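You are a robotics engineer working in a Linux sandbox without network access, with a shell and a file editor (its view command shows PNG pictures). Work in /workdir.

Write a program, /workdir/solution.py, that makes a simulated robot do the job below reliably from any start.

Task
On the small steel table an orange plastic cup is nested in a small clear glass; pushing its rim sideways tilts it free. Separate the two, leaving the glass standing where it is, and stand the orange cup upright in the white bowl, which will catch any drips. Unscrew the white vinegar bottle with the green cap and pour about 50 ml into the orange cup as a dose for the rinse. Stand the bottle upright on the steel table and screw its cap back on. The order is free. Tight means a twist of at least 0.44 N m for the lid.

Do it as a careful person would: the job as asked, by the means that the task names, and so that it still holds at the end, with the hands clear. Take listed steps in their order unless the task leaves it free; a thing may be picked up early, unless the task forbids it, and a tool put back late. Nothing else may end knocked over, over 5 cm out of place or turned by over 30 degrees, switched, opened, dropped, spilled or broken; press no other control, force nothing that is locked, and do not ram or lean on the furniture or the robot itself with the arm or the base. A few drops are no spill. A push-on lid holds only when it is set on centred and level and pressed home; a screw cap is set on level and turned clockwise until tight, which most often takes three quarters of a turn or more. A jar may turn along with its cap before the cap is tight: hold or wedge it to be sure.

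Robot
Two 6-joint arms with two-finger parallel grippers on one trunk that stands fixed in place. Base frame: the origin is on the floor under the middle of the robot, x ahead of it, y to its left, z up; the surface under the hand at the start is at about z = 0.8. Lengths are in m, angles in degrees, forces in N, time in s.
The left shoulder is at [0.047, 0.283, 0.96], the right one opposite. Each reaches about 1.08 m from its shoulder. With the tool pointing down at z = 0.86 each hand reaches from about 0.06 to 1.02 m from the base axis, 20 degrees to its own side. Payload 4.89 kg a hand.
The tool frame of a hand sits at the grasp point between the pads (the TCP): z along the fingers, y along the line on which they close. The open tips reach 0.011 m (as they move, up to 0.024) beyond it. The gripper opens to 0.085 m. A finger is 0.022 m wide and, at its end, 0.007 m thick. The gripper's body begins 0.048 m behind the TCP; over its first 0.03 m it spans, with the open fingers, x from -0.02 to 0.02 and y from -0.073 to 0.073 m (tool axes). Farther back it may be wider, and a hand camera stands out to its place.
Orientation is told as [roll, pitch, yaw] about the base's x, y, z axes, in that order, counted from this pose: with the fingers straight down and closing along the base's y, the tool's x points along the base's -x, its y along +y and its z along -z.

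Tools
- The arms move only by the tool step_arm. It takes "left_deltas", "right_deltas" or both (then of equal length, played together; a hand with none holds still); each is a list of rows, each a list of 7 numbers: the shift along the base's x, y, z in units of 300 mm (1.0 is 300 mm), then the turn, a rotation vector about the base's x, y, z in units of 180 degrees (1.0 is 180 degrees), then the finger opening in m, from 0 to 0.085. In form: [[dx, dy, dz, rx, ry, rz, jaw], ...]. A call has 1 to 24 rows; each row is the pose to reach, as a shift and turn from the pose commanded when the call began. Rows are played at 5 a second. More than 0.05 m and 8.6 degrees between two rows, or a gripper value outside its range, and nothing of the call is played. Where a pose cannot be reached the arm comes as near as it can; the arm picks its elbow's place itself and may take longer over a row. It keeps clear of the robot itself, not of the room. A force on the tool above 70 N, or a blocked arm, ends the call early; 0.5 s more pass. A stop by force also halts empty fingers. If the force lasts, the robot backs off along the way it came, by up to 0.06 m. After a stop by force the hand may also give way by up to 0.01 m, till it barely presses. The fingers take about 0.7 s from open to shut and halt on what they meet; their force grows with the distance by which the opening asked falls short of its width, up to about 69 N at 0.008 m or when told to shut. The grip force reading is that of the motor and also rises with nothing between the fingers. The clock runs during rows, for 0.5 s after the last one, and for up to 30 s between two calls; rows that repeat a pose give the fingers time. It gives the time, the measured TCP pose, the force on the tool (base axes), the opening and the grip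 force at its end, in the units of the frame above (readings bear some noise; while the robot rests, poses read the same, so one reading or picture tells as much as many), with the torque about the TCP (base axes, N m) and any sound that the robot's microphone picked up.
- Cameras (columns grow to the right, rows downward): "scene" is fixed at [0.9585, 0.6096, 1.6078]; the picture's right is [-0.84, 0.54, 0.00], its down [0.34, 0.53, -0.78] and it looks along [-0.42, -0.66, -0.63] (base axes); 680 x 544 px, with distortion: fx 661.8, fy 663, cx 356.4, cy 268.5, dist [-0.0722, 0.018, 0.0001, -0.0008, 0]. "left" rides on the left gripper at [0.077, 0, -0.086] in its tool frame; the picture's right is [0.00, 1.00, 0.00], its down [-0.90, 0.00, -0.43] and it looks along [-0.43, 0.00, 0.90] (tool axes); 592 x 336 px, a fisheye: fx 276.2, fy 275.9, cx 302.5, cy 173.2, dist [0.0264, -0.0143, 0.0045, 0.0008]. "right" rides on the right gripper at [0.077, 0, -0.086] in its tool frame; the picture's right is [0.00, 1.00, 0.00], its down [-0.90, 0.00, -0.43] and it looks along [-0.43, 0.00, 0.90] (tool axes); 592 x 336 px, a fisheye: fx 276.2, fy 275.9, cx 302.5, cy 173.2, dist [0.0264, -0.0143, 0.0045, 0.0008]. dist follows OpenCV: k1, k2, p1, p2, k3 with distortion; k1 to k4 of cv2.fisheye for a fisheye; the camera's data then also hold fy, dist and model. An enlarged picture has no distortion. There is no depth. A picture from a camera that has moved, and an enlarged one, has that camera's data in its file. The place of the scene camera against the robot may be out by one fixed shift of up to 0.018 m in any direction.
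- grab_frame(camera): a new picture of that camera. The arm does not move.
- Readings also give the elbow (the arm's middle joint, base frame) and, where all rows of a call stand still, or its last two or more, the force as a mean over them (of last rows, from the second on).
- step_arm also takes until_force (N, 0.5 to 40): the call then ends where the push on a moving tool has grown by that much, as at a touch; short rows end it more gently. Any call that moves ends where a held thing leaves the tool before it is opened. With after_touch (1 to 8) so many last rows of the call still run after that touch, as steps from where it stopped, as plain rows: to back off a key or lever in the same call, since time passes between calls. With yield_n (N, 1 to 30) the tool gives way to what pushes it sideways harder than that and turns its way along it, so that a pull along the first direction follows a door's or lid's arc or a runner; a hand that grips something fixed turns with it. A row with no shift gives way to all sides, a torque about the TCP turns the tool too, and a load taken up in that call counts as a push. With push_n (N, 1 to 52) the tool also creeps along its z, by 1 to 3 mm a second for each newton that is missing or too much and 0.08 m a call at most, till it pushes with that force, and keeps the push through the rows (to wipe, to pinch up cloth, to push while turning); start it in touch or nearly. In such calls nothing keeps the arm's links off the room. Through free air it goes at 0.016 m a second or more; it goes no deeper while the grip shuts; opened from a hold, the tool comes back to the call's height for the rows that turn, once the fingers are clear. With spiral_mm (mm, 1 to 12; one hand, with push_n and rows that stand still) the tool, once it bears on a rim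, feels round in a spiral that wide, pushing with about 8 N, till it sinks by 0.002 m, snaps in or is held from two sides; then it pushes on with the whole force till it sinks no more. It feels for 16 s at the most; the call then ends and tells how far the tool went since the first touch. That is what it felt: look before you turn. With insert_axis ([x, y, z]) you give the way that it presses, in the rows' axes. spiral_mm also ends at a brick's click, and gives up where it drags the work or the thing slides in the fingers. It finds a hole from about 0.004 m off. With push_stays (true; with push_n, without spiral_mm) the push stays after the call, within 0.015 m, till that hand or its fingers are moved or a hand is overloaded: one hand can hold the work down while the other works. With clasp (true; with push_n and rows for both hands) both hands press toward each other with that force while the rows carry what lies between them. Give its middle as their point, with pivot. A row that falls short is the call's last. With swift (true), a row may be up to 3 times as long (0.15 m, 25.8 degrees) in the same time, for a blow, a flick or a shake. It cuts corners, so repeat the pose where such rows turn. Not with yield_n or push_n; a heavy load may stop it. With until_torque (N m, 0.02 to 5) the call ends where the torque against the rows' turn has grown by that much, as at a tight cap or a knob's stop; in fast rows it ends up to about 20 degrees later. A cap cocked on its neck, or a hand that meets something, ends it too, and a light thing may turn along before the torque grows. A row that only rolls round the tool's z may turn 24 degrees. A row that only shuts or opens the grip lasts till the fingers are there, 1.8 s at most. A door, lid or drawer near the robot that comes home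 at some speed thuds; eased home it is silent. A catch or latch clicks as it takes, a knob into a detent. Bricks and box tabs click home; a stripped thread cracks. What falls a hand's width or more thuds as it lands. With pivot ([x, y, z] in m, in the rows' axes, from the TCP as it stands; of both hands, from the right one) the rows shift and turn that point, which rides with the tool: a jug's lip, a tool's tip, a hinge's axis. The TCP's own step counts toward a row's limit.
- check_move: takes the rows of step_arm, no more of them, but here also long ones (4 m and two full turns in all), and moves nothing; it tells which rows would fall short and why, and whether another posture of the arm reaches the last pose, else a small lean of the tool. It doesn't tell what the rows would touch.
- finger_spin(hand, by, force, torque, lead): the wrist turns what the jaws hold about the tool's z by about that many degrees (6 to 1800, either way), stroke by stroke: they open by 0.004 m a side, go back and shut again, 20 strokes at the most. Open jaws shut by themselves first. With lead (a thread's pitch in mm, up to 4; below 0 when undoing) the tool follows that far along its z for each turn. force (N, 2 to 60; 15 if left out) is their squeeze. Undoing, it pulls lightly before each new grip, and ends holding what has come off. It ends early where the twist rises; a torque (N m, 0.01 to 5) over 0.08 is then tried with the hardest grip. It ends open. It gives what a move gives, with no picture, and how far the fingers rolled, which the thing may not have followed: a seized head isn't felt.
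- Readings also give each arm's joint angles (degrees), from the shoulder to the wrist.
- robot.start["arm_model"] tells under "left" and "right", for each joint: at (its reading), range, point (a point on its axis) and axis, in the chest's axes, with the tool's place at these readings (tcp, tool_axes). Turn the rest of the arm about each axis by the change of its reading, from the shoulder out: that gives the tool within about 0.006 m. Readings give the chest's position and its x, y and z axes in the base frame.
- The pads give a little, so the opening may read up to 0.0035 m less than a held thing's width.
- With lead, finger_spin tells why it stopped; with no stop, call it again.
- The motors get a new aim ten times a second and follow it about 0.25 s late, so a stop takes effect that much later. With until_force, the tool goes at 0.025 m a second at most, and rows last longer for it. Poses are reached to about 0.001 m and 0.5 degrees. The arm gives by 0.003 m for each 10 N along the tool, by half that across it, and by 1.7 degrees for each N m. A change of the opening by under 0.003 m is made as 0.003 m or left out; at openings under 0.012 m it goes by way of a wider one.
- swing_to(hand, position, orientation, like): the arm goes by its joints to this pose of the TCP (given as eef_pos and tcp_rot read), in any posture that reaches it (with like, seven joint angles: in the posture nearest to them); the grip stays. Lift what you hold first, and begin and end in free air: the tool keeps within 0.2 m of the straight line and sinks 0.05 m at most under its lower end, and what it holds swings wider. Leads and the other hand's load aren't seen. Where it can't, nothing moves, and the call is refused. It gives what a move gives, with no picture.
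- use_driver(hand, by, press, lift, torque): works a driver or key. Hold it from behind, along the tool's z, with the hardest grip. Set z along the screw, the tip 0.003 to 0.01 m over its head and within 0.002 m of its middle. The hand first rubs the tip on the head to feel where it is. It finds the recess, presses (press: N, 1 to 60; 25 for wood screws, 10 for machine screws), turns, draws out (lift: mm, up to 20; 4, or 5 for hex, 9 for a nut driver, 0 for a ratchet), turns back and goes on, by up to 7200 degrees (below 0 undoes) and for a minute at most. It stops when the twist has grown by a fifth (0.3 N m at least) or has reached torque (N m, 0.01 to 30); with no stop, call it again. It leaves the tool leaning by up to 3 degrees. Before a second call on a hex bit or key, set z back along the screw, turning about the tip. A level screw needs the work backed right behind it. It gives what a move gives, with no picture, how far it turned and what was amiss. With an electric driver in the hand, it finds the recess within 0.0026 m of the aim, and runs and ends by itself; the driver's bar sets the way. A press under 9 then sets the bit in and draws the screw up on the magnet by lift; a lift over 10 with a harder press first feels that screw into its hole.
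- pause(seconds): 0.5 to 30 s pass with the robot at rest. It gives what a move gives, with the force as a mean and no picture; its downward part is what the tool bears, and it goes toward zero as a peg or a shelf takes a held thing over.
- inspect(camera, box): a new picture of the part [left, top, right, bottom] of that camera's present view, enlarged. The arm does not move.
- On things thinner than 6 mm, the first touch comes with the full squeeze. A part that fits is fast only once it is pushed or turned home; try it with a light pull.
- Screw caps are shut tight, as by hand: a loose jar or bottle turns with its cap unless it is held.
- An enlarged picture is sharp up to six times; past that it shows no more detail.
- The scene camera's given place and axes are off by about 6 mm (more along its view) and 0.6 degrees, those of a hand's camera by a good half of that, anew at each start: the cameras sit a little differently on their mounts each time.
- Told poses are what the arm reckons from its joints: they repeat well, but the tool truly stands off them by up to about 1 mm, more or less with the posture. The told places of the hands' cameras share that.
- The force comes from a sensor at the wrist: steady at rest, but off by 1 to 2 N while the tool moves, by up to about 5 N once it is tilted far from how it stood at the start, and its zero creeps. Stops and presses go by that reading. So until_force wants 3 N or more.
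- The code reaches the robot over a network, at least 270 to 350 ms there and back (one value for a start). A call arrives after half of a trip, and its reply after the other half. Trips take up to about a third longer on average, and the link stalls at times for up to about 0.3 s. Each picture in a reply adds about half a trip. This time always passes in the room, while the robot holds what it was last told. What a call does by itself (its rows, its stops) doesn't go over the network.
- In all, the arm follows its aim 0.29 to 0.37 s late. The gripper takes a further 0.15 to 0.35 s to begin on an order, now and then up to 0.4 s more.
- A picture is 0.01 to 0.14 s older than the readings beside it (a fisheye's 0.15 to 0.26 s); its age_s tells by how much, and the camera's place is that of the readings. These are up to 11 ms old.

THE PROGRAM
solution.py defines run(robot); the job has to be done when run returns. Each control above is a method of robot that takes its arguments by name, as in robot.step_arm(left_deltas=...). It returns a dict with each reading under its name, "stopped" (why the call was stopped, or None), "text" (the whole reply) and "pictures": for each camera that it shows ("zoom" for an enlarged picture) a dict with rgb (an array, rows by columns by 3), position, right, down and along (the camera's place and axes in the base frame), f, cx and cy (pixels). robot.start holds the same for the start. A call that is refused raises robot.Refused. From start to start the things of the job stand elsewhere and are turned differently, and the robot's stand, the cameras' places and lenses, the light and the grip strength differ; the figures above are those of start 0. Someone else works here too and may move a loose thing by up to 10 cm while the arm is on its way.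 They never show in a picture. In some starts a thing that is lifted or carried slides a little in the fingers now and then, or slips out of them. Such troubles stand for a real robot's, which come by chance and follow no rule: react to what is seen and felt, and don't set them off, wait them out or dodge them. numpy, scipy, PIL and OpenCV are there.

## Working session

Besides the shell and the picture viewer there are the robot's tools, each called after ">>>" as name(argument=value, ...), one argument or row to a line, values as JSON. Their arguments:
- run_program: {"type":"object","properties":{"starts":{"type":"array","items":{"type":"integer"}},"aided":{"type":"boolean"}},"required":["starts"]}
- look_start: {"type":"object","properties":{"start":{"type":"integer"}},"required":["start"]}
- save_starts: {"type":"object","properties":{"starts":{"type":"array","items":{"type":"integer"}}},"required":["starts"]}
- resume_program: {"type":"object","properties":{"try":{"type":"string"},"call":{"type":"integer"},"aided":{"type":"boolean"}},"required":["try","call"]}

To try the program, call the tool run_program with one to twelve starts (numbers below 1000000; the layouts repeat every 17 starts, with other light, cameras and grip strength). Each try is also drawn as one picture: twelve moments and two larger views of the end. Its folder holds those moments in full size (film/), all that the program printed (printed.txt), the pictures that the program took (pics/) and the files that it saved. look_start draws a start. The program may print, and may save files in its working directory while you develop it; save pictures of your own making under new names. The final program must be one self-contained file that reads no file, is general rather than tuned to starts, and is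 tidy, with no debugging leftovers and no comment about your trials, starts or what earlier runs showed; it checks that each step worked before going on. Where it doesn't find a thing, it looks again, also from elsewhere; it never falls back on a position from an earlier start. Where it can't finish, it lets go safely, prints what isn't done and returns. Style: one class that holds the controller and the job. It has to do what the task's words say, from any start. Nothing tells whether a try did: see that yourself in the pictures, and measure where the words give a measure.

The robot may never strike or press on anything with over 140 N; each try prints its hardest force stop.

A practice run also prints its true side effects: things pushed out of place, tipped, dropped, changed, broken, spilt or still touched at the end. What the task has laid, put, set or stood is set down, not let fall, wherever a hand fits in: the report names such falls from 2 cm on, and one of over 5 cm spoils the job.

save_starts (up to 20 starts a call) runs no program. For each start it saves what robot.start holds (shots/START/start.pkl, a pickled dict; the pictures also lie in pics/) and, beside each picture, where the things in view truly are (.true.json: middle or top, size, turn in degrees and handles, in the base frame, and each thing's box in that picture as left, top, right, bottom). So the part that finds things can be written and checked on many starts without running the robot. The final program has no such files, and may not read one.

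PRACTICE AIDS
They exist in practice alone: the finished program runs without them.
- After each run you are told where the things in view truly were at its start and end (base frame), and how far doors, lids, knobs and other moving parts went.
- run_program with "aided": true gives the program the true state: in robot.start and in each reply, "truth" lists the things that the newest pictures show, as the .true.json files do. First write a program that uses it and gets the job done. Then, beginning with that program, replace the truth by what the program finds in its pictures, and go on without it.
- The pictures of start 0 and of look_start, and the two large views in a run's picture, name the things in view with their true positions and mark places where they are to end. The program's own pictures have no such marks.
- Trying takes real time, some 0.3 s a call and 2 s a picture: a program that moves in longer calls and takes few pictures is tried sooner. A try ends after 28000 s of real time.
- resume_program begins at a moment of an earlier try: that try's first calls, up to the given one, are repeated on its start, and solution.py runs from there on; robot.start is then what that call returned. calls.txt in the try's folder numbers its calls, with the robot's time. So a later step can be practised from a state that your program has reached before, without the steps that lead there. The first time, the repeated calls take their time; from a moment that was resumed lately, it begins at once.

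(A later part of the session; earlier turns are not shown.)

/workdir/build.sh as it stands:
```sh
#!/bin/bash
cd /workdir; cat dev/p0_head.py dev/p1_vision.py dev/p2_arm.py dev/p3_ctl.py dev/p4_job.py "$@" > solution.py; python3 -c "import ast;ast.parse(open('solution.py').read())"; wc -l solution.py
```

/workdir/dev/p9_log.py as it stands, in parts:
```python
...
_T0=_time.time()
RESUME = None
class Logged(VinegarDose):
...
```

```bash
cd /workdir && sed "s#^RESUME = None#RESUME = '/workdir/runs/042_start1039/s081.pkl'#" dev/p9_log.py > dev/p9_res.py && ./build.sh dev/p9_res.py && sed -n 560,680p dev/p4_job.py
```

```text
2063 solution.py

    def tip(self, tilt, spin=18.0):
        p, rot = self.tip_path(np.linspace(self.tilt, tilt, int(abs(tilt - self.tilt) / 4) + 2)[1:])
        start = tuple(part[None] for part in self.aim[HOLDER])
        self.tilt, self.steepest = tilt, max(tilt, self.steepest)
        self.follow(HOLDER, joined(start, (p, rot)), speed=0.08, spin=spin, rest=0)

    def lift_bottle(self):
        self.check_bottle()
        self.tilt = 0.0
        self.line(HOLDER, self.aim[HOLDER][0] + CARRY_HEIGHT * UP, speed=0.04)
        self.check_bottle()

    def bring_bottle(self):
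        """Lift the bottle, hold it upright beside the bowl, and put the other hand where it looks into the cup."""
        hand = HOLDER
        self.park(HELPER)
        for _ in range(4):
            self.glance('cup')
            ways = self.ways_to_pour()
            if self.tilt is None:
                self.lift_bottle()
            for _, towards, upright, _ in ways[:25]:
                self.tipping = towards, upright
                p, rot = self.tip_path(TILTS)
                watch = self.watching_pose(towards, arm_joints(hand, p, rot, self.wrist(hand)))
                path = watch and self.route(hand, self.aim[hand], (p[0], rot[0]), self.wrist(hand), True, 100)
                if path is not None:
                    break
            else:
                raise RuntimeError('there is no room to pour')
            self.follow(hand, path, speed=0.1, spin=25)
            self.check_bottle()
            self.travel(HELPER, watch, rest=2)
            view = self.picture(HELPER, self.place['cup'] - 0.012 * UP, 0.058)
            seen = self.sight(view, 'cup', 0.015)
            if seen is not None:
                self.place['cup'] = seen['place']
                if self.dry_wall is None:
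                    self.dry_wall = wall_greyness(view, self.place['cup'])
                return
            self.note([self.picture(HELPER)], ['cup'])
            self.park(HELPER)
        raise RuntimeError('the cup is not where it is looked for')

    def mend_aim(self, view):
        """If the bottle has turned in the fingers, so that the picture shows its collar aside, bring its lip back."""
        (p, rot), (foot, axis) = self.pose(HOLDER), self.held['bottle']
        shift = collar_shift(view, p + rot @ (foot + COLLAR_HEIGHT * axis), rot @ axis)
        aside = heading(self.tipping[0] + 90)
        if shift is not None and abs(shift @ aside) > 0.005:
            turned = unit((COLLAR_HEIGHT - GRIP_HEIGHT) * axis + np.clip(shift @ aside, -0.007, 0.007) * aside @ rot)
            self.carry(HOLDER, 'bottle', foot + GRIP_HEIGHT * (axis - turned), turned)
            self.check_bottle()
            self.tip(self.tilt, spin=10)

    def gauge(self):
        """Look how much is in the cup, and keep the bottle's lip over it."""
        view = self.picture(HELPER, self.place['cup'] - 0.012 * UP, 0.058)
        if not shows_cup_at(view, self.place['cup']):
            raise RuntimeError('the cup has been moved')
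        self.poured = liquid_in_cup(view, self.dry_wall, self.place['cup'])
        self.mend_aim(view)

    def let_run(self):
        """Tip the bottle until it runs, then on by ever smaller steps, until the dose is all but in the cup."""
        self.gauge()
        had, stepped, flow = self.poured, self.now['time'], 0.0
        for count in range(200):
            missing, since = self.DOSE - self.poured, self.now['time'] - stepped
            if missing < self.RUN_ON * flow + 0.5:
                return
            step = np.interp(self.tilt, [55, 78], [3.0, 1.4])
            wanted = np.interp(missing, [8, 25], [0.8, 3.0])
            if self.poured == had == 0:
                change = step
                if count % 3 == 0:
                    self.check_bottle()
            elif since > 2.8 and flow < wanted:
                change = step * np.interp(missing, [5, 30], [0.15, 0.4])
            elif since > 0.5 and flow > 2 * wanted + 3:
                change = -0.5 * step
            else:
                change = 0.0
            if self.tilt + change > TILTS[-1]:
                raise RuntimeError('the bottle has run dry')
            then, had = self.now['time'], self.poured
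            if change:
                self.tip(self.tilt + change)
                stepped = self.now['time']
            else:
                self.call('pause', seconds=0.5)
            self.gauge()
            flow = max(self.poured - had, 0.0) / (self.now['time'] - then)
        raise RuntimeError('the vinegar does not run')

    def pour(self):
        self.bring_bottle()
        self.tip(DRY_TILT)
        self.check_bottle()
        self.tip(max(self.steepest - 3.0, DRY_TILT + 6.0))
        while self.poured < self.DOSE - 3:
            self.let_run()
            running = self.tilt
            self.tip(running - 8, spin=30)
            self.call('pause', seconds=1.5)
            self.gauge()
            if self.poured < self.DOSE - 3:
                self.tip(running - 0.5, spin=6)
        self.to_do.remove(POUR)

    def grip_anew(self, rot):
        """Set the bottle down, let it settle between the open fingers, and grip it again with the tool axes rot."""
        place = at_height(self.held_place(HOLDER), self.place['bottle'][2])
        self.set_down(HOLDER, 0.068)
        self.place['bottle'], self.tilt = place, None
        self.set_jaw(HOLDER, 0.08)
        self.line(HOLDER, at_height(place, TABLE_Z + GRIP_HEIGHT), rot, speed=0.03, spin=10)
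        self.grip_bottle()

    def return_bottle(self):
```

>>> resume_program(
  try="042_start1039",
  call=81,
  aided=true,
)

```text
start 1039: the program ran to its end; ended at 406 s after 139 calls; force stops 0; side effects: none; picture: runs/043_start1039/film.png
truly, at the start (base frame, m): dosing cup middle [0.74, 0.002, 0.843], turned 90.0 degrees; breakfast bowl middle [0.592, -0.169, 0.827], turned -157.0 degrees; cleaning vinegar bottle middle [0.362, -0.109, 0.904], turned -152.0 degrees; ware table top [0.6, -0.02, 0.8], turned 90.0 degrees; stud press lever middle [0.599, -0.43, 1.089], turned to -0.0 degrees (shut 0.0, open 19.0); lid middle [0.362, -0.109, 1.0], turned -152.0 degrees; press ram middle [0.64, -0.43, 0.991], slid to -0.0 (shut 0.0, open 0.042); apron strap middle [0.498, -0.425, 0.862], its own corners [[0.536, -0.559, 0.861], [0.544, -0.299, 0.861], [0.473, -0.293, 0.861], [0.464, -0.551, 0.862]], 100% lying open; lid middle [0.89, -0.32, 1.11], turned -100.0 degrees; softener bottle middle [0.89, -0.32, 0.989], turned -100.0 degrees
truly, at the end (base frame, m): dosing cup middle [0.593, -0.169, 0.839], turned 75.0 degrees; breakfast bowl middle [0.592, -0.169, 0.827], turned -157.0 degrees; cleaning vinegar bottle middle [0.36, -0.111, 0.904], turned -156.0 degrees; ware table top [0.6, -0.02, 0.8], turned 90.0 degrees; lid middle [0.36, -0.111, 1.001], turned -124.0 degrees; stud press lever middle [0.599, -0.43, 1.089], turned to -0.0 degrees (shut 0.0, open 19.0); press ram middle [0.64, -0.43, 0.991], slid to -0.0 (shut 0.0, open 0.042); apron strap middle [0.498, -0.425, 0.862], its own corners [[0.536, -0.559, 0.861], [0.544, -0.299, 0.861], [0.473, -0.293, 0.861], [0.464, -0.551, 0.862]], 100% lying open
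truly, parts that move: stud press lever turns from 0 (shut) to 19 (open) degrees: -0 at the start, -0 to -0 on the way, -0 at the end; press ram slides from 0 (shut) to 42 (open) mm: -0 at the start, -0 to -0 on the way, -0 at the end
ht hand): the force on the tool changed by as much as was asked; the commanded | heard: None
[210 354 r1545] tighten
[213 388 r1644]    stop: the twist at the wrist rose to the torque asked for | heard: None
[213 388 r1644]     finger_spin {'time': 387.6, 'fingers rolled': 260.0, 'strokes': 4} [0.3598, -0.1109, 1.0127] 0.0517 [0.361, -0.111, 1.001] | rolled 260.0
[215 390 r1657]    see bottle right 0.02 [ 0.3605 -0.1114  1.    ]  sc 1.00 dz -0.3 err [-0.5 -0.4]
[215 390 r1657] let_go right
[216 394 r1667] let_go left
The orange cup holds about 53 ml.
                                                                                                                                                                                                                                                                                                                                                                                                                                                                                                                                                                                                                                                                                                                                                                                                                                                                                                                                                                                                                                                                                                                                                                                                                                                                                                                                                                                                                                                                                                                                                                                                                                                                       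                                                                                                                                                                                                                                                                                                     |
END [] poured 52.8 t 406 calls 220 cpu 8
```

```bash
cd /workdir && cut -c1-220 runs/043_start1039/printed.txt | head -150; cat lastcup.py; python3 lastcup.py 043
```

```text
[81 185 r457] pour
[81 185 r457]  bring_bottle
[84 193 r485]     see cup scene None [ 0.591 -0.169  0.874]  sc 0.81 dz 0.0 err [-2.  0.]
[84 193 r485]   lift_bottle
[85 193 r489]      hold bottle [0. 0. 0.] w 0.0638 [-109.8    1.    10.4] [ 0.996  0.001 -0.085] tilt 0.3 err [-0.7 -0.3  0. ] true tilt 0 true in tool [-6.2  0.4  1.7]
[87 197 r496]      hold bottle [-0.2  0.   0. ] w 0.0638 [-110.1    1.    10.5] [ 0.996  0.001 -0.085] tilt 0.3 err [-0.8 -1.4 -0.1] true tilt 0 true in tool [-6.3 -0.4  1. ]
[89 202 r511]     hold bottle [ 0.5  0.  -0. ] w 0.0638 [-109.6    1.    10.4] [ 0.996  0.001 -0.085] tilt 0.4 err [-0.1 -0.7 -0.4] true tilt 0 true in tool [-5.6  0.5  1.3]
[91 207 r524]     see cup right 0.015 [ 0.5926 -0.1694  0.874 ]  sc 0.64 dz 0.0 err [-0.4 -0.4]
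[93 211 r541]    hold bottle [-4.7  0.   0.4] w 0.0631 [-114.3    1.    10.8] [ 0.996  0.001 -0.085] tilt 43.7 err [ 1.7 -0.4 -0.9] true tilt 43 true in tool [-10.5   0.9   0. ]
[93 211 r541]  !! slid bottle [-4.9  0.4 -1.3] tilt 43
[95 213 r550]    t 213.0 tilt 50.0 ml 0.0 fz -1.9 mean None true tilt 49
[96 213 r555]    hold bottle [-0.2  0.   0. ] w 0.0631 [-114.5    1.    10.8] [ 0.996  0.001 -0.085] tilt 49.5 err [ 1.8 -0.2 -1.7] true tilt 49 true in tool [-10.1   0.5  -0.3]
[98 215 r562]    t 215.3 tilt 53.0 ml 0.0 fz -1.9 mean None true tilt 52
[100 217 r573]    t 217.1 tilt 56.0 ml 0.0 fz -1.9 mean None true tilt 55
[102 219 r581]    t 219.0 tilt 58.9 ml 0.0 fz -2.2 mean None true tilt 58
[103 219 r583]    hold bottle [ 0.5  0.  -0. ] w 0.0631 [-114.     1.    10.8] [ 0.996  0.001 -0.085] tilt 58.5 err [ 1.  -1.1 -2.1] true tilt 58 true in tool [-10.4  -0.7   0.2]
[105 221 r591]    t 221.3 tilt 61.7 ml 0.0 fz -1.8 mean None true tilt 61
[107 223 r598]    t 223.1 tilt 64.2 ml 0.0 fz -2.1 mean None true tilt 62
[109 225 r606]    t 224.9 tilt 66.6 ml 0.0 fz -2.2 mean None true tilt 64
[110 225 r610]    hold bottle [-2.2  0.   0.2] w 0.0631 [-116.3    1.    11. ] [ 0.996  0.001 -0.085] tilt 66.1 err [ 0.6  2.2 -2.5] true tilt 64 true in tool [-9.7  0.1  0.8]
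[112 227 r617]    t 227.2 tilt 68.8 ml 0.0 fz -2.1 mean None true tilt 67
[114 229 r626]    t 229.0 tilt 70.8 ml 0.0 fz -2.4 mean None true tilt 69
[116 231 r635]    t 230.8 tilt 72.7 ml 0.0 fz -2.0 mean None true tilt 71
[117 231 r638]    hold bottle [0. 0. 0.] w 0.0631 [-116.3    1.    11. ] [ 0.996  0.001 -0.085] tilt 72.3 err [ 0.3  2.5 -1.4] true tilt 71 true in tool [-9.9  0.8  1.4]
[120 233 r648]    hold bottle [ 3.2  0.  -0.5] w 0.0631 [-111.9   -2.2   19.3] [ 0.986  0.031 -0.166] tilt 74.2 err [ 0.7 -0.4 -0.5] true tilt 73 true in tool [-9.7  0.7  1.2]
[121 236 r652]  !! aim mended [ 0.9963  0.0015 -0.0854] [ 0.9856  0.0309 -0.166 ] at tilt 74.46430961688084
[121 236 r652]    t 235.9 tilt 74.5 ml 0.0 fz -2.1 mean None true tilt 73
[123 237 r657]    t 237.2 tilt 76.1 ml 0.0 fz -2.0 mean None true tilt 74
[125 239 r662]    t 238.9 tilt 77.6 ml 0.0 fz -2.6 mean None true tilt 76
[126 239 r665]    hold bottle [-0.5  0.   0.1] w 0.0631 [-112.4   -2.2   19.4] [ 0.986  0.031 -0.166] tilt 77.2 err [ 1.3  0.5 -1. ] true tilt 76 true in tool [-9.4  0.7  0.5]
[128 241 r671]    t 241.2 tilt 79.1 ml 0.0 fz -2.6 mean None true tilt 77
[130 243 r677]    t 243.0 tilt 80.5 ml 0.0 fz -2.6 mean None true tilt 79
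[132 245 r683]    t 244.8 tilt 81.9 ml 0.0 fz -2.4 mean None true tilt 80
[133 245 r687]    hold bottle [ 0.5  0.  -0.1] w 0.0631 [-111.9   -2.2   19.3] [ 0.986  0.031 -0.166] tilt 81.6 err [ 0.7 -0.1 -0.6] true tilt 80 true in tool [-9.6  0.7  1.2]
[135 247 r693]    t 247.1 tilt 83.3 ml 0.0 fz -2.2 mean None true tilt 81
[137 249 r711]    t 248.9 tilt 84.7 ml 0.0 fz -2.6 mean None true tilt 83
[139 251 r734]    t 250.7 tilt 86.1 ml 0.0 fz -2.7 mean None true tilt 84
[140 251 r738]    hold bottle [-0.2  0.   0. ] w 0.0631 [-112.2   -2.2   19.4] [ 0.986  0.031 -0.166] tilt 85.8 err [ 0.8 -0.2 -0.9] true tilt 84 true in tool [-9.9  0.4  1.1]
[142 253 r751]    t 253.0 tilt 87.5 ml 0.0 fz -2.5 mean None true tilt 86
[144 255 r767]    t 254.8 tilt 88.9 ml 0.0 fz -2.6 mean None true tilt 87
[146 257 r781]    t 256.6 tilt 90.3 ml 0.0 fz -2.7 mean None true tilt 88
[147 257 r785]    hold bottle [ 0.2  0.  -0. ] w 0.0631 [-111.9   -2.2   19.3] [ 0.986  0.031 -0.166] tilt 89.9 err [ 0.7  0.6 -1.3] true tilt 88 true in tool [-9.   0.   0.9]
[149 259 r800]    t 258.9 tilt 91.7 ml 1.0 fz -3.1 mean None true tilt 90
[151 261 r830]    t 260.8 tilt 91.7 ml 12.7 fz -2.5 mean [-2.18, 2.7, -2.72] true tilt 90
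[153 263 r860]    t 262.7 tilt 91.7 ml 19.5 fz -2.5 mean [-2.17, 2.74, -2.69] true tilt 90
[155 265 r890]    t 264.6 tilt 91.7 ml 21.1 fz -2.3 mean [-2.18, 2.73, -2.6] true tilt 90
[157 266 r919]    t 266.4 tilt 92.2 ml 19.9 fz -2.6 mean None true tilt 90
[159 268 r955]    t 268.3 tilt 92.2 ml 28.8 fz -2.5 mean [-2.04, 2.59, -2.41] true tilt 90
[161 270 r997]    t 270.2 tilt 92.2 ml 31.4 fz -2.3 mean [-2.01, 2.59, -2.37] true tilt 90
[163 272 r1028]    t 272.0 tilt 92.6 ml 32.7 fz -2.5 mean None true tilt 91
[165 274 r1067]    t 273.9 tilt 92.6 ml 39.5 fz -2.6 mean [-2.02, 2.44, -2.52] true tilt 91
[167 276 r1098]    t 275.8 tilt 92.6 ml 40.9 fz -2.2 mean [-2.04, 2.43, -2.42] true tilt 91
[169 278 r1128]    t 277.5 tilt 92.9 ml 41.3 fz -2.2 mean None true tilt 91
[171 280 r1160]    t 279.5 tilt 92.9 ml 42.3 fz -2.2 mean [-2.02, 2.44, -2.31] true tilt 91
[173 281 r1198]    t 281.3 tilt 92.9 ml 43.2 fz -2.4 mean [-1.99, 2.42, -2.31] true tilt 91
[175 283 r1231]    t 283.1 tilt 93.1 ml 44.1 fz -2.0 mean None true tilt 91
[177 285 r1265]    t 285.0 tilt 93.1 ml 47.9 fz -2.2 mean [-2.06, 2.71, -2.07] true tilt 91
[180 290 r1319]    t 289.6 tilt 85.1 ml 52.8 fz -1.8 mean [-1.5, 2.34, -1.6] true tilt 83
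[180 290 r1319] return_bottle
[184 301 r1369]    hold bottle [ 0.5  0.  -0.1] w 0.0631 [-111.4   -2.2   19.2] [ 0.986  0.031 -0.166] tilt 0.2 err [ 0.4 -1.4  0.8] true tilt 2 true in tool [-9.8 -0.2  1.3]
[185 306 r1384]  grip_anew
[186 310 r1396]     stop: stopped in row 14 (left hand): the force on the tool changed by as much as was asked; the commanded  | heard: None
[191 319 r1419] fetch_cap
[193 324 r1433]    see cap right 0.02 [0.4913 0.0524 0.811 ] [0. 0. 1.] sc 0.98 dz -1.3 err [-0.7 -0.6]
[195 327 r1442]    see cap right 0.02 [0.4913 0.0525 0.811 ] [0. 0. 1.] sc 0.94 dz -0.9 err [-0.7 -0.5]
[197 330 r1453]    see cap right 0.02 [0.4913 0.0525 0.811 ] [0. 0. 1.] sc 0.80 dz -0.5 err [-0.7 -0.5]
[200 336 r1473]    hold cap [0. 0. 0.] w 0.0353 [-0.1  0.  12.4] [-0.005 -0.003 -1.   ] tilt 0.0 err [-0.7 -0.6  0. ] true tilt 0 true in tool [-0.9 -0.3 12.4]
[200 336 r1473] seat_cap
[200 336 r1473]  line_up_cap
[202 340 r1494]     hold cap [-1.3  0.   1. ] w 0.0353 [-1.4  0.  13.4] [-0.005 -0.003 -1.   ] tilt 0.2 err [ 0.6  0.7 -1.6] true tilt 0 true in tool [-0.6 -0.5 11.8]
[203 340 r1497]     see bottle right 0.02 [ 0.3605 -0.1107  0.985 ]  sc 0.68 dz 0.6 err [0.5 0.3]
[205 343 r1508]     hold cap [0.3 0.  0.2] w 0.0353 [-1.1  0.  13.7] [-0.005 -0.003 -1.   ] tilt 0.2 err [ 0.5 -0.2 -1. ] true tilt 0 true in tool [-0.6  0.4 12.7]
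[206 343 r1512]     see bottle right 0.02 [ 0.3605 -0.1111  0.985 ]  sc 0.69 dz -0.3 err [ 0.5 -0.1]
[209 352 r1539]    stop: stopped in row 18 (right hand): the force on the tool changed by as much as was asked; the commanded | heard: None
[210 354 r1545] tighten
[213 388 r1644]    stop: the twist at the wrist rose to the torque asked for | heard: None
[213 388 r1644]     finger_spin {'time': 387.6, 'fingers rolled': 260.0, 'strokes': 4} [0.3598, -0.1109, 1.0127] 0.0517 [0.361, -0.111, 1.001] | rolled 260.0
[215 390 r1657]    see bottle right 0.02 [ 0.3605 -0.1114  1.    ]  sc 1.00 dz -0.3 err [-0.5 -0.4]
[215 390 r1657] let_go right
[216 394 r1667] let_go left
The orange cup holds about 53 ml.
                                                                                                                                                                                                                            
END [] poured 52.8 t 406 calls 220 cpu 8
import sys,glob,json,cv2,numpy as np
# last pictures of the longest series taken from one camera place (the gauge series)
rows=[]
for d in sorted(glob.glob(f'/workdir/runs/{sys.argv[1]}_start*')):
    if len(sys.argv)>2 and d.split('start')[-1] not in sys.argv[2:]: continue
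    G={}
    for f in sorted(glob.glob(d+'/pics/*_zoom.png')):
        G.setdefault(tuple(np.round(json.load(open(f[:-4]+'.json'))['position'],2)),[]).append(f)
    F=max(G.values(),key=len)
    pick=F[-1:] if len(sys.argv)==2 else [F[0],F[-12],F[-6],F[-2],F[-1]]
    t=[cv2.resize(cv2.imread(f),(300,300)) for f in pick]
    for a,f in zip(t,pick): cv2.putText(a,d.split('start')[-1]+' '+f[-12:-9],(4,18),0,0.6,(0,255,255),2)
    rows+=t
n=4 if len(sys.argv)==2 else 5
while len(rows)%n: rows.append(np.zeros_like(rows[0]))
cv2.imwrite('/workdir/m1.png',np.vstack([np.hstack(rows[i:i+n]) for i in range(0,len(rows),n)]))
```

```bash
cd /workdir && python3 lastcup.py 043 1039 && cp m1.png m0.png && python3 lastcup.py 042 1039 && python3 -c "
import cv2,numpy as np
cv2.imwrite('m1.png',np.vstack([cv2.imread('m1.png'),cv2.imread('m0.png')]))"; ./build.sh; cp solution.py solution_044.py; md5sum solution.py; awk 'length>120' solution.py | wc -l; grep -c '^class ' solution.py; python3 -m pyflakes solution.py 2>&1 | head
```

```text
1966 solution.py
651133549f62b1a21a3cb3113db9913d  solution.py
0
1
python3.13: No module named pyflakes
```

View /workdir/m1.png

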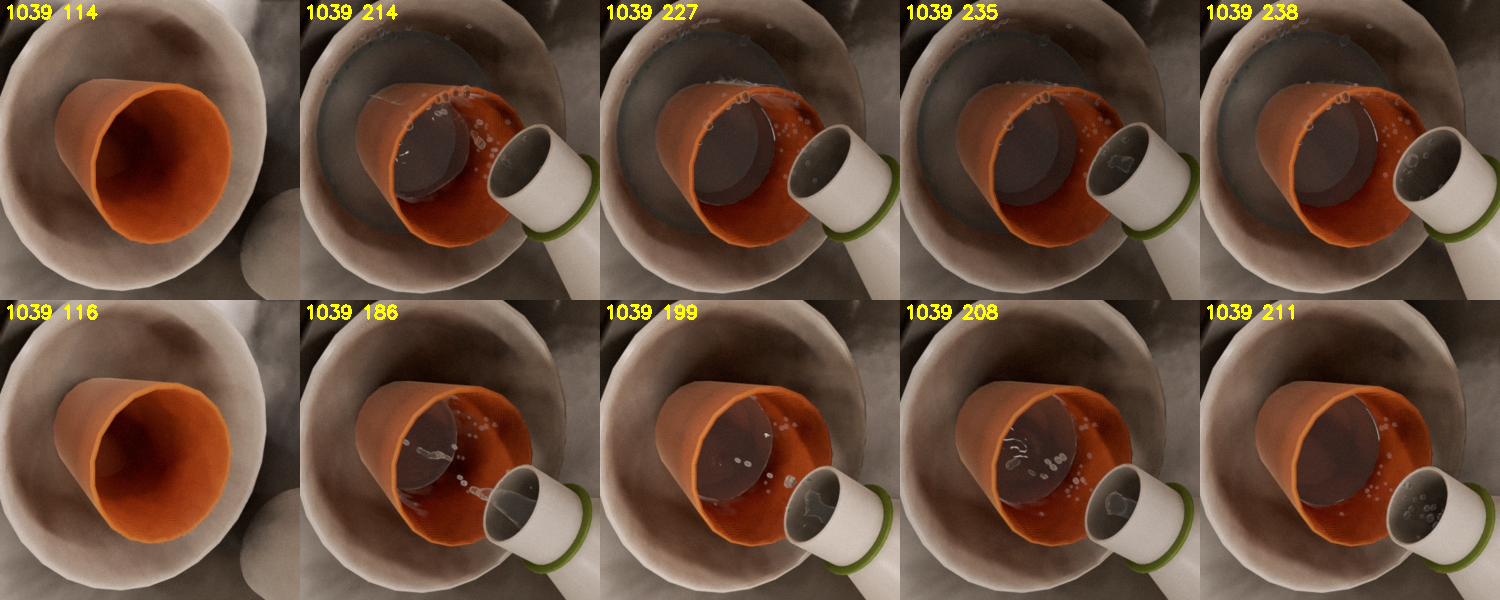

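```bash
cd /workdir; grep -n "Logged\|RESUME\|pickle\|open(" solution.py | head
```

```text
(no output)
```

>>> run_program(
  starts=[135190,875502,656526,38481,483662,967505,315703,938720,820369,242210,82710,810805],
)

```text
start 135190: the program ran to its end; ended at 394 s after 213 calls; force stops 0; side effects: none; picture: runs/044_start135190/film.png
truly, at the start (base frame, m): dosing cup middle [0.739, 0.07, 0.843], turned 90.0 degrees; breakfast bowl middle [0.433, 0.203, 0.827], turned 15.0 degrees; cleaning vinegar bottle middle [0.477, 0.018, 0.904], turned -10.0 degrees; ware table top [0.65, 0.08, 0.8], turned 90.0 degrees; stud press lever middle [0.649, -0.33, 1.089], turned to -0.0 degrees (shut 0.0, open 19.0); lid middle [0.477, 0.018, 1.0], turned -10.0 degrees; press ram middle [0.69, -0.33, 0.991], slid to -0.0 (shut 0.0, open 0.042); apron strap middle [0.548, -0.325, 0.862], its own corners [[0.586, -0.459, 0.861], [0.594, -0.199, 0.861], [0.523, -0.193, 0.861], [0.514, -0.451, 0.862]], 100% lying open; lid middle [0.94, -0.22, 1.11], turned -100.0 degrees
truly, at the end (base frame, m): dosing cup middle [0.433, 0.204, 0.839], turned 105.0 degrees; breakfast bowl middle [0.433, 0.203, 0.827], turned 15.0 degrees; cleaning vinegar bottle middle [0.479, 0.018, 0.904], turned -6.0 degrees; ware table top [0.65, 0.08, 0.8], turned 90.0 degrees; stud press lever middle [0.649, -0.33, 1.089], turned to -0.0 degrees (shut 0.0, open 19.0); lid middle [0.479, 0.018, 1.001], turned -39.0 degrees; press ram middle [0.69, -0.33, 0.991], slid to -0.0 (shut 0.0, open 0.042); apron strap middle [0.548, -0.325, 0.862], its own corners [[0.586, -0.459, 0.861], [0.594, -0.199, 0.861], [0.523, -0.193, 0.861], [0.514, -0.451, 0.862]],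 100% lying open
truly, parts that move: stud press lever turns from 0 (shut) to 19 (open) degrees: -0 at the start, -0 to -0 on the way, -0 at the end; press ram slides from 0 (shut) to 42 (open) mm: -0 at the start, -0 to -0 on the way, -0 at the end
The orange cup holds about 54 ml.

start 875502: the program ran to its end; ended at 393 s after 217 calls; force stops 0; side effects: none; picture: runs/044_start875502/film.png
truly, at the start (base frame, m): dosing cup middle [0.74, 0.002, 0.843], turned 90.0 degrees; breakfast bowl middle [0.592, -0.169, 0.827], turned -157.0 degrees; cleaning vinegar bottle middle [0.362, -0.109, 0.904], turned -152.0 degrees; ware table top [0.6, -0.02, 0.8], turned 90.0 degrees; stud press lever middle [0.599, -0.43, 1.089], turned to -0.0 degrees (shut 0.0, open 19.0); lid middle [0.362, -0.109, 1.0], turned -152.0 degrees; press ram middle [0.64, -0.43, 0.991], slid to -0.0 (shut 0.0, open 0.042); apron strap middle [0.498, -0.425, 0.862], its own corners [[0.536, -0.559, 0.861], [0.544, -0.299, 0.861], [0.473, -0.293, 0.861], [0.464, -0.551, 0.862]], 100% lying open; lid middle [0.89, -0.32, 1.11], turned -100.0 degrees; small glass middle [0.74, 0.002, 0.825], turned 90.0 degrees
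truly, at the end (base frame, m): dosing cup middle [0.592, -0.169, 0.839], turned 75.0 degrees; breakfast bowl middle [0.592, -0.169, 0.827], turned -157.0 degrees; cleaning vinegar bottle middle [0.36, -0.111, 0.904], turned -155.0 degrees; ware table top [0.6, -0.02, 0.8], turned 90.0 degrees; lid middle [0.36, -0.111, 1.0], turned -126.0 degrees; stud press lever middle [0.599, -0.43, 1.089], turned to -0.0 degrees (shut 0.0, open 19.0); press ram middle [0.64, -0.43, 0.991], slid to -0.0 (shut 0.0, open 0.042); apron strap middle [0.498, -0.425, 0.862], its own corners [[0.536, -0.559, 0.861], [0.544, -0.299, 0.861], [0.473, -0.293, 0.861], [0.464, -0.551, 0.862]], 100% lying open
truly, parts that move: stud press lever turns from 0 (shut) to 19 (open) degrees: -0 at the start, -0 to -0 on the way, -0 at the end; press ram slides from 0 (shut) to 42 (open) mm: -0 at the start, -0 to -0 on the way, -0 at the end
The orange cup holds about 51 ml.

start 656526: the program ran to its end; ended at 371 s after 202 calls; force stops 0; side effects: none; picture: runs/044_start656526/film.png
truly, at the start (base frame, m): dosing cup middle [0.79, -0.08, 0.843], turned 90.0 degrees; breakfast bowl middle [0.569, 0.072, 0.827], turned 179.0 degrees; cleaning vinegar bottle middle [0.438, 0.035, 0.904], turned -138.0 degrees; ware table top [0.65, -0.02, 0.8], turned 90.0 degrees; lid middle [0.438, 0.035, 1.0], turned -138.0 degrees; stud press lever middle [0.649, -0.43, 1.089], turned to -0.0 degrees (shut 0.0, open 19.0); press ram middle [0.69, -0.43, 0.991], slid to -0.0 (shut 0.0, open 0.042); apron strap middle [0.548, -0.425, 0.862], its own corners [[0.586, -0.559, 0.861], [0.594, -0.299, 0.861], [0.523, -0.293, 0.861], [0.514, -0.551, 0.862]], 100% lying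 open
truly, at the end (base frame, m): dosing cup middle [0.571, 0.071, 0.839], turned 111.0 degrees; breakfast bowl middle [0.569, 0.072, 0.827], turned 179.0 degrees; cleaning vinegar bottle middle [0.439, 0.033, 0.904], turned -145.0 degrees; ware table top [0.65, -0.02, 0.8], turned 90.0 degrees; stud press lever middle [0.649, -0.43, 1.089], turned to -0.0 degrees (shut 0.0, open 19.0); lid middle [0.439, 0.033, 1.001], turned -111.0 degrees
truly, parts that move: stud press lever turns from 0 (shut) to 19 (open) degrees: -0 at the start, -0 to -0 on the way, -0 at the end; press ram slides from 0 (shut) to 42 (open) mm: -0 at the start, -0 to -0 on the way, -0 at the end
The orange cup holds about 55 ml.

start 38481: the program ran to its end; ended at 411 s after 228 calls; force stops 0; side effects: none; picture: runs/044_start38481/film.png
truly, at the start (base frame, m): dosing cup middle [0.79, 0.151, 0.843], turned 90.0 degrees; breakfast bowl middle [0.624, 0.015, 0.827], turned 91.0 degrees; cleaning vinegar bottle middle [0.473, 0.13, 0.904], turned -40.0 degrees; ware table top [0.65, 0.03, 0.8], turned 90.0 degrees; lid middle [0.473, 0.13, 1.0], turned -40.0 degrees; stud press lever middle [0.649, -0.38, 1.089], turned to -0.0 degrees (shut 0.0, open 19.0); press ram middle [0.69, -0.38, 0.991], slid to -0.0 (shut 0.0, open 0.042)
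truly, at the end (base frame, m): dosing cup middle [0.623, 0.015, 0.839], turned 75.0 degrees; breakfast bowl middle [0.624, 0.015, 0.827], turned 91.0 degrees; cleaning vinegar bottle middle [0.472, 0.133, 0.904], turned -47.0 degrees; ware table top [0.65, 0.03, 0.8], turned 90.0 degrees; lid middle [0.472, 0.133, 1.001], turned 17.0 degrees; stud press lever middle [0.649, -0.38, 1.089], turned to -0.0 degrees (shut 0.0, open 19.0); press ram middle [0.69, -0.38, 0.991], slid to -0.0 (shut 0.0, open 0.042)
truly, parts that move: stud press lever turns from 0 (shut) to 19 (open) degrees: -0 at the start, -0 to -0 on the way, -0 at the end; press ram slides from 0 (shut) to 42 (open) mm: -0 at the start, -0 to -0 on the way, -0 at the end
The orange cup holds about 58 ml.

start 483662: the program ran to its end; ended at 388 s after 215 calls; force stops 0; side effects: none; picture: runs/044_start483662/film.png
truly, at the start (base frame, m): dosing cup middle [0.79, 0.064, 0.843], turned 90.0 degrees; breakfast bowl middle [0.487, 0.04, 0.827], turned 97.0 degrees; cleaning vinegar bottle middle [0.49, 0.187, 0.904], turned -87.0 degrees; ware table top [0.65, 0.03, 0.8], turned 90.0 degrees; lid middle [0.49, 0.187, 1.0], turned -87.0 degrees; stud press lever middle [0.649, -0.38, 1.089], turned to -0.0 degrees (shut 0.0, open 19.0)
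truly, at the end (base frame, m): dosing cup middle [0.487, 0.042, 0.839], turned 75.0 degrees; breakfast bowl middle [0.487, 0.04, 0.827], turned 97.0 degrees; cleaning vinegar bottle middle [0.489, 0.187, 0.904], turned -86.0 degrees; ware table top [0.65, 0.03, 0.8], turned 90.0 degrees; lid middle [0.489, 0.187, 1.001], turned -28.0 degrees; stud press lever middle [0.649, -0.38, 1.089], turned to -0.0 degrees (shut 0.0, open 19.0); press ram middle [0.69, -0.38, 0.991], slid to -0.0 (shut 0.0, open 0.042)
truly, parts that move: stud press lever turns from 0 (shut) to 19 (open) degrees: -0 at the start, -0 to -0 on the way, -0 at the end; press ram slides from 0 (shut) to 42 (open) mm: -0 at the start, -0 to -0 on the way, -0 at the end
The orange cup holds about 52 ml.

start 967505: the program ran to its end; ended at 382 s after 214 calls; force stops 0; side effects: none; picture: runs/044_start967505/film.png
truly, at the start (base frame, m): dosing cup middle [0.74, 0.211, 0.843], turned 90.0 degrees; breakfast bowl middle [0.582, 0.14, 0.827], turned 32.0 degrees; cleaning vinegar bottle middle [0.316, 0.163, 0.904], turned 33.0 degrees; ware table top [0.6, 0.08, 0.8], turned 90.0 degrees; lid middle [0.316, 0.163, 1.0], turned 33.0 degrees; stud press lever middle [0.599, -0.33, 1.089], turned to -0.0 degrees (shut 0.0, open 19.0)
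truly, at the end (base frame, m): dosing cup middle [0.583, 0.14, 0.839], turned 74.0 degrees; breakfast bowl middle [0.582, 0.14, 0.827], turned 32.0 degrees; cleaning vinegar bottle middle [0.314, 0.162, 0.904], turned 25.0 degrees; ware table top [0.6, 0.08, 0.8], turned 90.0 degrees; stud press lever middle [0.599, -0.33, 1.089], turned to -0.0 degrees (shut 0.0, open 19.0); lid middle [0.314, 0.162, 1.001], turned 116.0 degrees; press ram middle [0.64, -0.33, 0.991], slid to -0.0 (shut 0.0, open 0.042); apron strap middle [0.498, -0.325, 0.862], its own corners [[0.536, -0.459, 0.861], [0.544, -0.199, 0.861], [0.473, -0.193, 0.861], [0.464, -0.451, 0.862]], 100% lying open
truly, parts that move: stud press lever turns from 0 (shut) to 19 (open) degrees: -0 at the start, -0 to -0 on the way, -0 at the end; press ram slides from 0 (shut) to 42 (open) mm: -0 at the start, -0 to -0 on the way, -0 at the end
The orange cup holds about 48 ml.

start 315703: the program ran to its end; ended at 368 s after 204 calls; force stops 0; side effects: none; picture: runs/044_start315703/film.png
truly, at the start (base frame, m): dosing cup middle [0.79, -0.065, 0.843], turned 90.0 degrees; breakfast bowl middle [0.459, -0.031, 0.827], turned 70.0 degrees; cleaning vinegar bottle middle [0.557, 0.101, 0.904], turned -83.0 degrees; ware table top [0.65, 0.03, 0.8], turned 90.0 degrees; lid middle [0.557, 0.101, 1.0], turned -83.0 degrees; stud press lever middle [0.649, -0.38, 1.089], turned to -0.0 degrees (shut 0.0, open 19.0)
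truly, at the end (base frame, m): dosing cup middle [0.457, -0.03, 0.839], turned 105.0 degrees; breakfast bowl middle [0.459, -0.031, 0.827], turned 70.0 degrees; cleaning vinegar bottle middle [0.556, 0.103, 0.904], turned -94.0 degrees; ware table top [0.65, 0.03, 0.8], turned 90.0 degrees; stud press lever middle [0.649, -0.38, 1.089], turned to -0.0 degrees (shut 0.0, open 19.0); lid middle [0.556, 0.103, 1.001], turned -32.0 degrees; press ram middle [0.69, -0.38, 0.991], slid to -0.0 (shut 0.0, open 0.042)
truly, parts that move: stud press lever turns from 0 (shut) to 19 (open) degrees: -0 at the start, -0 to -0 on the way, -0 at the end; press ram slides from 0 (shut) to 42 (open) mm: -0 at the start, -0 to -0 on the way, -0 at the end
The orange cup holds about 53 ml.

start 938720: the program ran to its end; ended at 402 s after 218 calls; force stops 0; side effects: none; picture: runs/044_start938720/film.png
truly, at the start (base frame, m): dosing cup middle [0.74, 0.104, 0.843], turned 90.0 degrees; breakfast bowl middle [0.601, 0.055, 0.827], turned 54.0 degrees; cleaning vinegar bottle middle [0.448, 0.207, 0.904], turned 111.0 degrees; ware table top [0.6, 0.03, 0.8], turned 90.0 degrees; lid middle [0.448, 0.207, 1.0], turned 111.0 degrees; stud press lever middle [0.599, -0.38, 1.089], turned to -0.0 degrees (shut 0.0, open 19.0); press ram middle [0.64, -0.38, 0.991], slid to -0.0 (shut 0.0, open 0.042); apron strap middle [0.498, -0.375, 0.862], its own corners [[0.536, -0.509, 0.861], [0.544, -0.249, 0.861], [0.473, -0.243, 0.861], [0.464, -0.501, 0.862]], 100% lying open
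truly, at the end (base frame, m): dosing cup middle [0.603, 0.053, 0.839], turned 90.0 degrees; breakfast bowl middle [0.601, 0.055, 0.827], turned 54.0 degrees; cleaning vinegar bottle middle [0.446, 0.209, 0.904], turned 116.0 degrees; ware table top [0.6, 0.03, 0.8], turned 90.0 degrees; lid middle [0.446, 0.209, 1.001], turned -159.0 degrees; stud press lever middle [0.599, -0.38, 1.089], turned to -0.0 degrees (shut 0.0, open 19.0); press ram middle [0.64, -0.38, 0.991], slid to -0.0 (shut 0.0, open 0.042); apron strap middle [0.498, -0.375, 0.862], its own corners [[0.536, -0.509, 0.861], [0.544, -0.249, 0.861], [0.473, -0.243, 0.861], [0.464, -0.501, 0.862]], 100% lying open
truly, parts that move: stud press lever turns from 0 (shut) to 19 (open) degrees: -0 at the start, -0 to -0 on the way, -0 at the end; press ram slides from 0 (shut) to 42 (open) mm: -0 at the start, -0 to -0 on the way, -0 at the end
The orange cup holds about 52 ml.

start 820369: the program ran to its end; ended at 391 s after 229 calls; force stops 0; side effects: none; picture: runs/044_start820369/film.png
truly, at the start (base frame, m): dosing cup middle [0.74, 0.16, 0.843], turned 90.0 degrees; breakfast bowl middle [0.426, 0.132, 0.827], turned -150.0 degrees; cleaning vinegar bottle middle [0.593, 0.033, 0.904], turned 105.0 degrees; ware table top [0.6, 0.03, 0.8], turned 90.0 degrees; lid middle [0.593, 0.033, 1.0], turned 105.0 degrees; stud press lever middle [0.599, -0.38, 1.089], turned to -0.0 degrees (shut 0.0, open 19.0); press ram middle [0.64, -0.38, 0.991], slid to -0.0 (shut 0.0, open 0.042); apron strap middle [0.498, -0.375, 0.862], its own corners [[0.536, -0.509, 0.861], [0.544, -0.249, 0.861], [0.473, -0.243, 0.861], [0.464, -0.501, 0.862]], 100% lying open
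truly, at the end (base frame, m): dosing cup middle [0.426, 0.133, 0.839], turned 68.0 degrees; breakfast bowl middle [0.426, 0.132, 0.827], turned -150.0 degrees; cleaning vinegar bottle middle [0.592, 0.033, 0.904], turned 114.0 degrees; ware table top [0.6, 0.03, 0.8], turned 90.0 degrees; stud press lever middle [0.599, -0.38, 1.089], turned to -0.0 degrees (shut 0.0, open 19.0); lid middle [0.592, 0.033, 1.0], turned 170.0 degrees; press ram middle [0.64, -0.38, 0.991], slid to -0.0 (shut 0.0, open 0.042); apron strap middle [0.498, -0.375, 0.862], its own corners [[0.536, -0.509, 0.861], [0.544, -0.249, 0.861], [0.473, -0.243, 0.861], [0.464, -0.501, 0.862]], 100% lying open
truly, parts that move: stud press lever turns from 0 (shut) to 19 (open) degrees: -0 at the start, -0 to -0 on the way, -0 at the end; press ram slides from 0 (shut) to 42 (open) mm: -0 at the start, -0 to -0 on the way, -0 at the end
The orange cup holds about 57 ml.

start 242210: the program ran to its end; ended at 401 s after 218 calls; force stops 0; side effects: none; picture: runs/044_start242210/film.png
truly, at the start (base frame, m): dosing cup middle [0.78, -0.03, 0.843], turned 90.0 degrees; breakfast bowl middle [0.414, 0.079, 0.827], turned -58.0 degrees; cleaning vinegar bottle middle [0.583, 0.119, 0.904], turned -120.0 degrees; ware table top [0.6, -0.02, 0.8], turned 90.0 degrees; lid middle [0.583, 0.119, 1.0], turned -120.0 degrees; stud press lever middle [0.599, -0.43, 1.089], turned to -0.0 degrees (shut 0.0, open 19.0); press ram middle [0.64, -0.43, 0.991], slid to -0.0 (shut 0.0, open 0.042); lid middle [0.89, -0.32, 1.11], turned -100.0 degrees; apron strap middle [0.498, -0.425, 0.862], its own corners [[0.536, -0.559, 0.861], [0.544, -0.299, 0.861], [0.473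, -0.293, 0.861], [0.464, -0.551, 0.862]], 100% lying open
truly, at the end (base frame, m): dosing cup middle [0.414, 0.08, 0.839], turned 120.0 degrees; breakfast bowl middle [0.414, 0.079, 0.827], turned -58.0 degrees; cleaning vinegar bottle middle [0.582, 0.119, 0.904], turned -125.0 degrees; ware table top [0.6, -0.02, 0.8], turned 90.0 degrees; stud press lever middle [0.599, -0.43, 1.089], turned to -0.0 degrees (shut 0.0, open 19.0); lid middle [0.582, 0.119, 1.001], turned -95.0 degrees; press ram middle [0.64, -0.43, 0.991], slid to -0.0 (shut 0.0, open 0.042); apron strap middle [0.498, -0.425, 0.862], its own corners [[0.536, -0.559, 0.861], [0.544, -0.299, 0.861], [0.473, -0.293, 0.861], [0.464, -0.551, 0.862]], 100% lying open
truly, parts that move: stud press lever turns from 0 (shut) to 19 (open) degrees: -0 at the start, -0 to -0 on the way, -0 at the end; press ram slides from 0 (shut) to 42 (open) mm: -0 at the start, -0 to -0 on the way, -0 at the end
The orange cup holds about 51 ml.

start 82710: the program ran to its end; ended at 370 s after 203 calls; force stops 0; side effects: none; picture: runs/044_start82710/film.png
truly, at the start (base frame, m): dosing cup middle [0.79, -0.105, 0.843], turned 90.0 degrees; breakfast bowl middle [0.727, 0.081, 0.827], turned 95.0 degrees; cleaning vinegar bottle middle [0.373, -0.097, 0.904], turned 19.0 degrees; ware table top [0.65, -0.02, 0.8], turned 90.0 degrees; stud press lever middle [0.649, -0.43, 1.089], turned to -0.0 degrees (shut 0.0, open 19.0); lid middle [0.373, -0.097, 1.0], turned 19.0 degrees; press ram middle [0.69, -0.43, 0.991], slid to -0.0 (shut 0.0, open 0.042); apron strap middle [0.548, -0.425, 0.862], its own corners [[0.586, -0.559, 0.861], [0.594, -0.299, 0.861], [0.523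, -0.293, 0.861], [0.514, -0.551, 0.862]], 100% lying open
truly, at the end (base frame, m): dosing cup middle [0.728, 0.081, 0.839], turned 105.0 degrees; breakfast bowl middle [0.727, 0.081, 0.827], turned 95.0 degrees; cleaning vinegar bottle middle [0.373, -0.097, 0.904], turned 20.0 degrees; ware table top [0.65, -0.02, 0.8], turned 90.0 degrees; lid middle [0.373, -0.097, 1.001], turned 51.0 degrees; stud press lever middle [0.649, -0.43, 1.089], turned to -0.0 degrees (shut 0.0, open 19.0)
truly, parts that move: stud press lever turns from 0 (shut) to 19 (open) degrees: -0 at the start, -0 to -0 on the way, -0 at the end; press ram slides from 0 (shut) to 42 (open) mm: -0 at the start, -0 to -0 on the way, -0 at the end
The orange cup holds about 50 ml.

start 810805: the program ran to its end; ended at 391 s after 214 calls; force stops 0; side effects: none; picture: runs/044_start810805/film.png
truly, at the start (base frame, m): dosing cup middle [0.74, -0.045, 0.843], turned 90.0 degrees; breakfast bowl middle [0.669, 0.105, 0.827], turned 104.0 degrees; cleaning vinegar bottle middle [0.496, -0.111, 0.904], turned -32.0 degrees; ware table top [0.6, 0.03, 0.8], turned 90.0 degrees; stud press lever middle [0.599, -0.38, 1.089], turned to -0.0 degrees (shut 0.0, open 19.0); lid middle [0.496, -0.111, 1.0], turned -32.0 degrees; press ram middle [0.64, -0.38, 0.991], slid to -0.0 (shut 0.0, open 0.042); apron strap middle [0.498, -0.375, 0.862], its own corners [[0.536, -0.509, 0.861], [0.544, -0.249, 0.861], [0.473, -0.243, 0.861], [0.464, -0.501, 0.862]], 100% lying open; lid middle [0.89, -0.27, 1.11], turned -100.0 degrees
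truly, at the end (base frame, m): dosing cup middle [0.669, 0.106, 0.839], turned 105.0 degrees; breakfast bowl middle [0.669, 0.105, 0.827], turned 104.0 degrees; cleaning vinegar bottle middle [0.495, -0.112, 0.904], turned -45.0 degrees; ware table top [0.6, 0.03, 0.8], turned 90.0 degrees; stud press lever middle [0.599, -0.38, 1.089], turned to -0.0 degrees (shut 0.0, open 19.0); lid middle [0.495, -0.112, 1.001], turned -100.0 degrees; press ram middle [0.64, -0.38, 0.991], slid to -0.0 (shut 0.0, open 0.042); apron strap middle [0.498, -0.375, 0.862], its own corners [[0.536, -0.509, 0.861], [0.544, -0.249, 0.861], [0.473, -0.243, 0.861], [0.464, -0.501, 0.862]], 100% lying open
truly, parts that move: stud press lever turns from 0 (shut) to 19 (open) degrees: -0 at the start, -0 to -0 on the way, -0 at the end; press ram slides from 0 (shut) to 42 (open) mm: -0 at the start, -0 to -0 on the way, -0 at the end
The orange cup holds about 53 ml.
```

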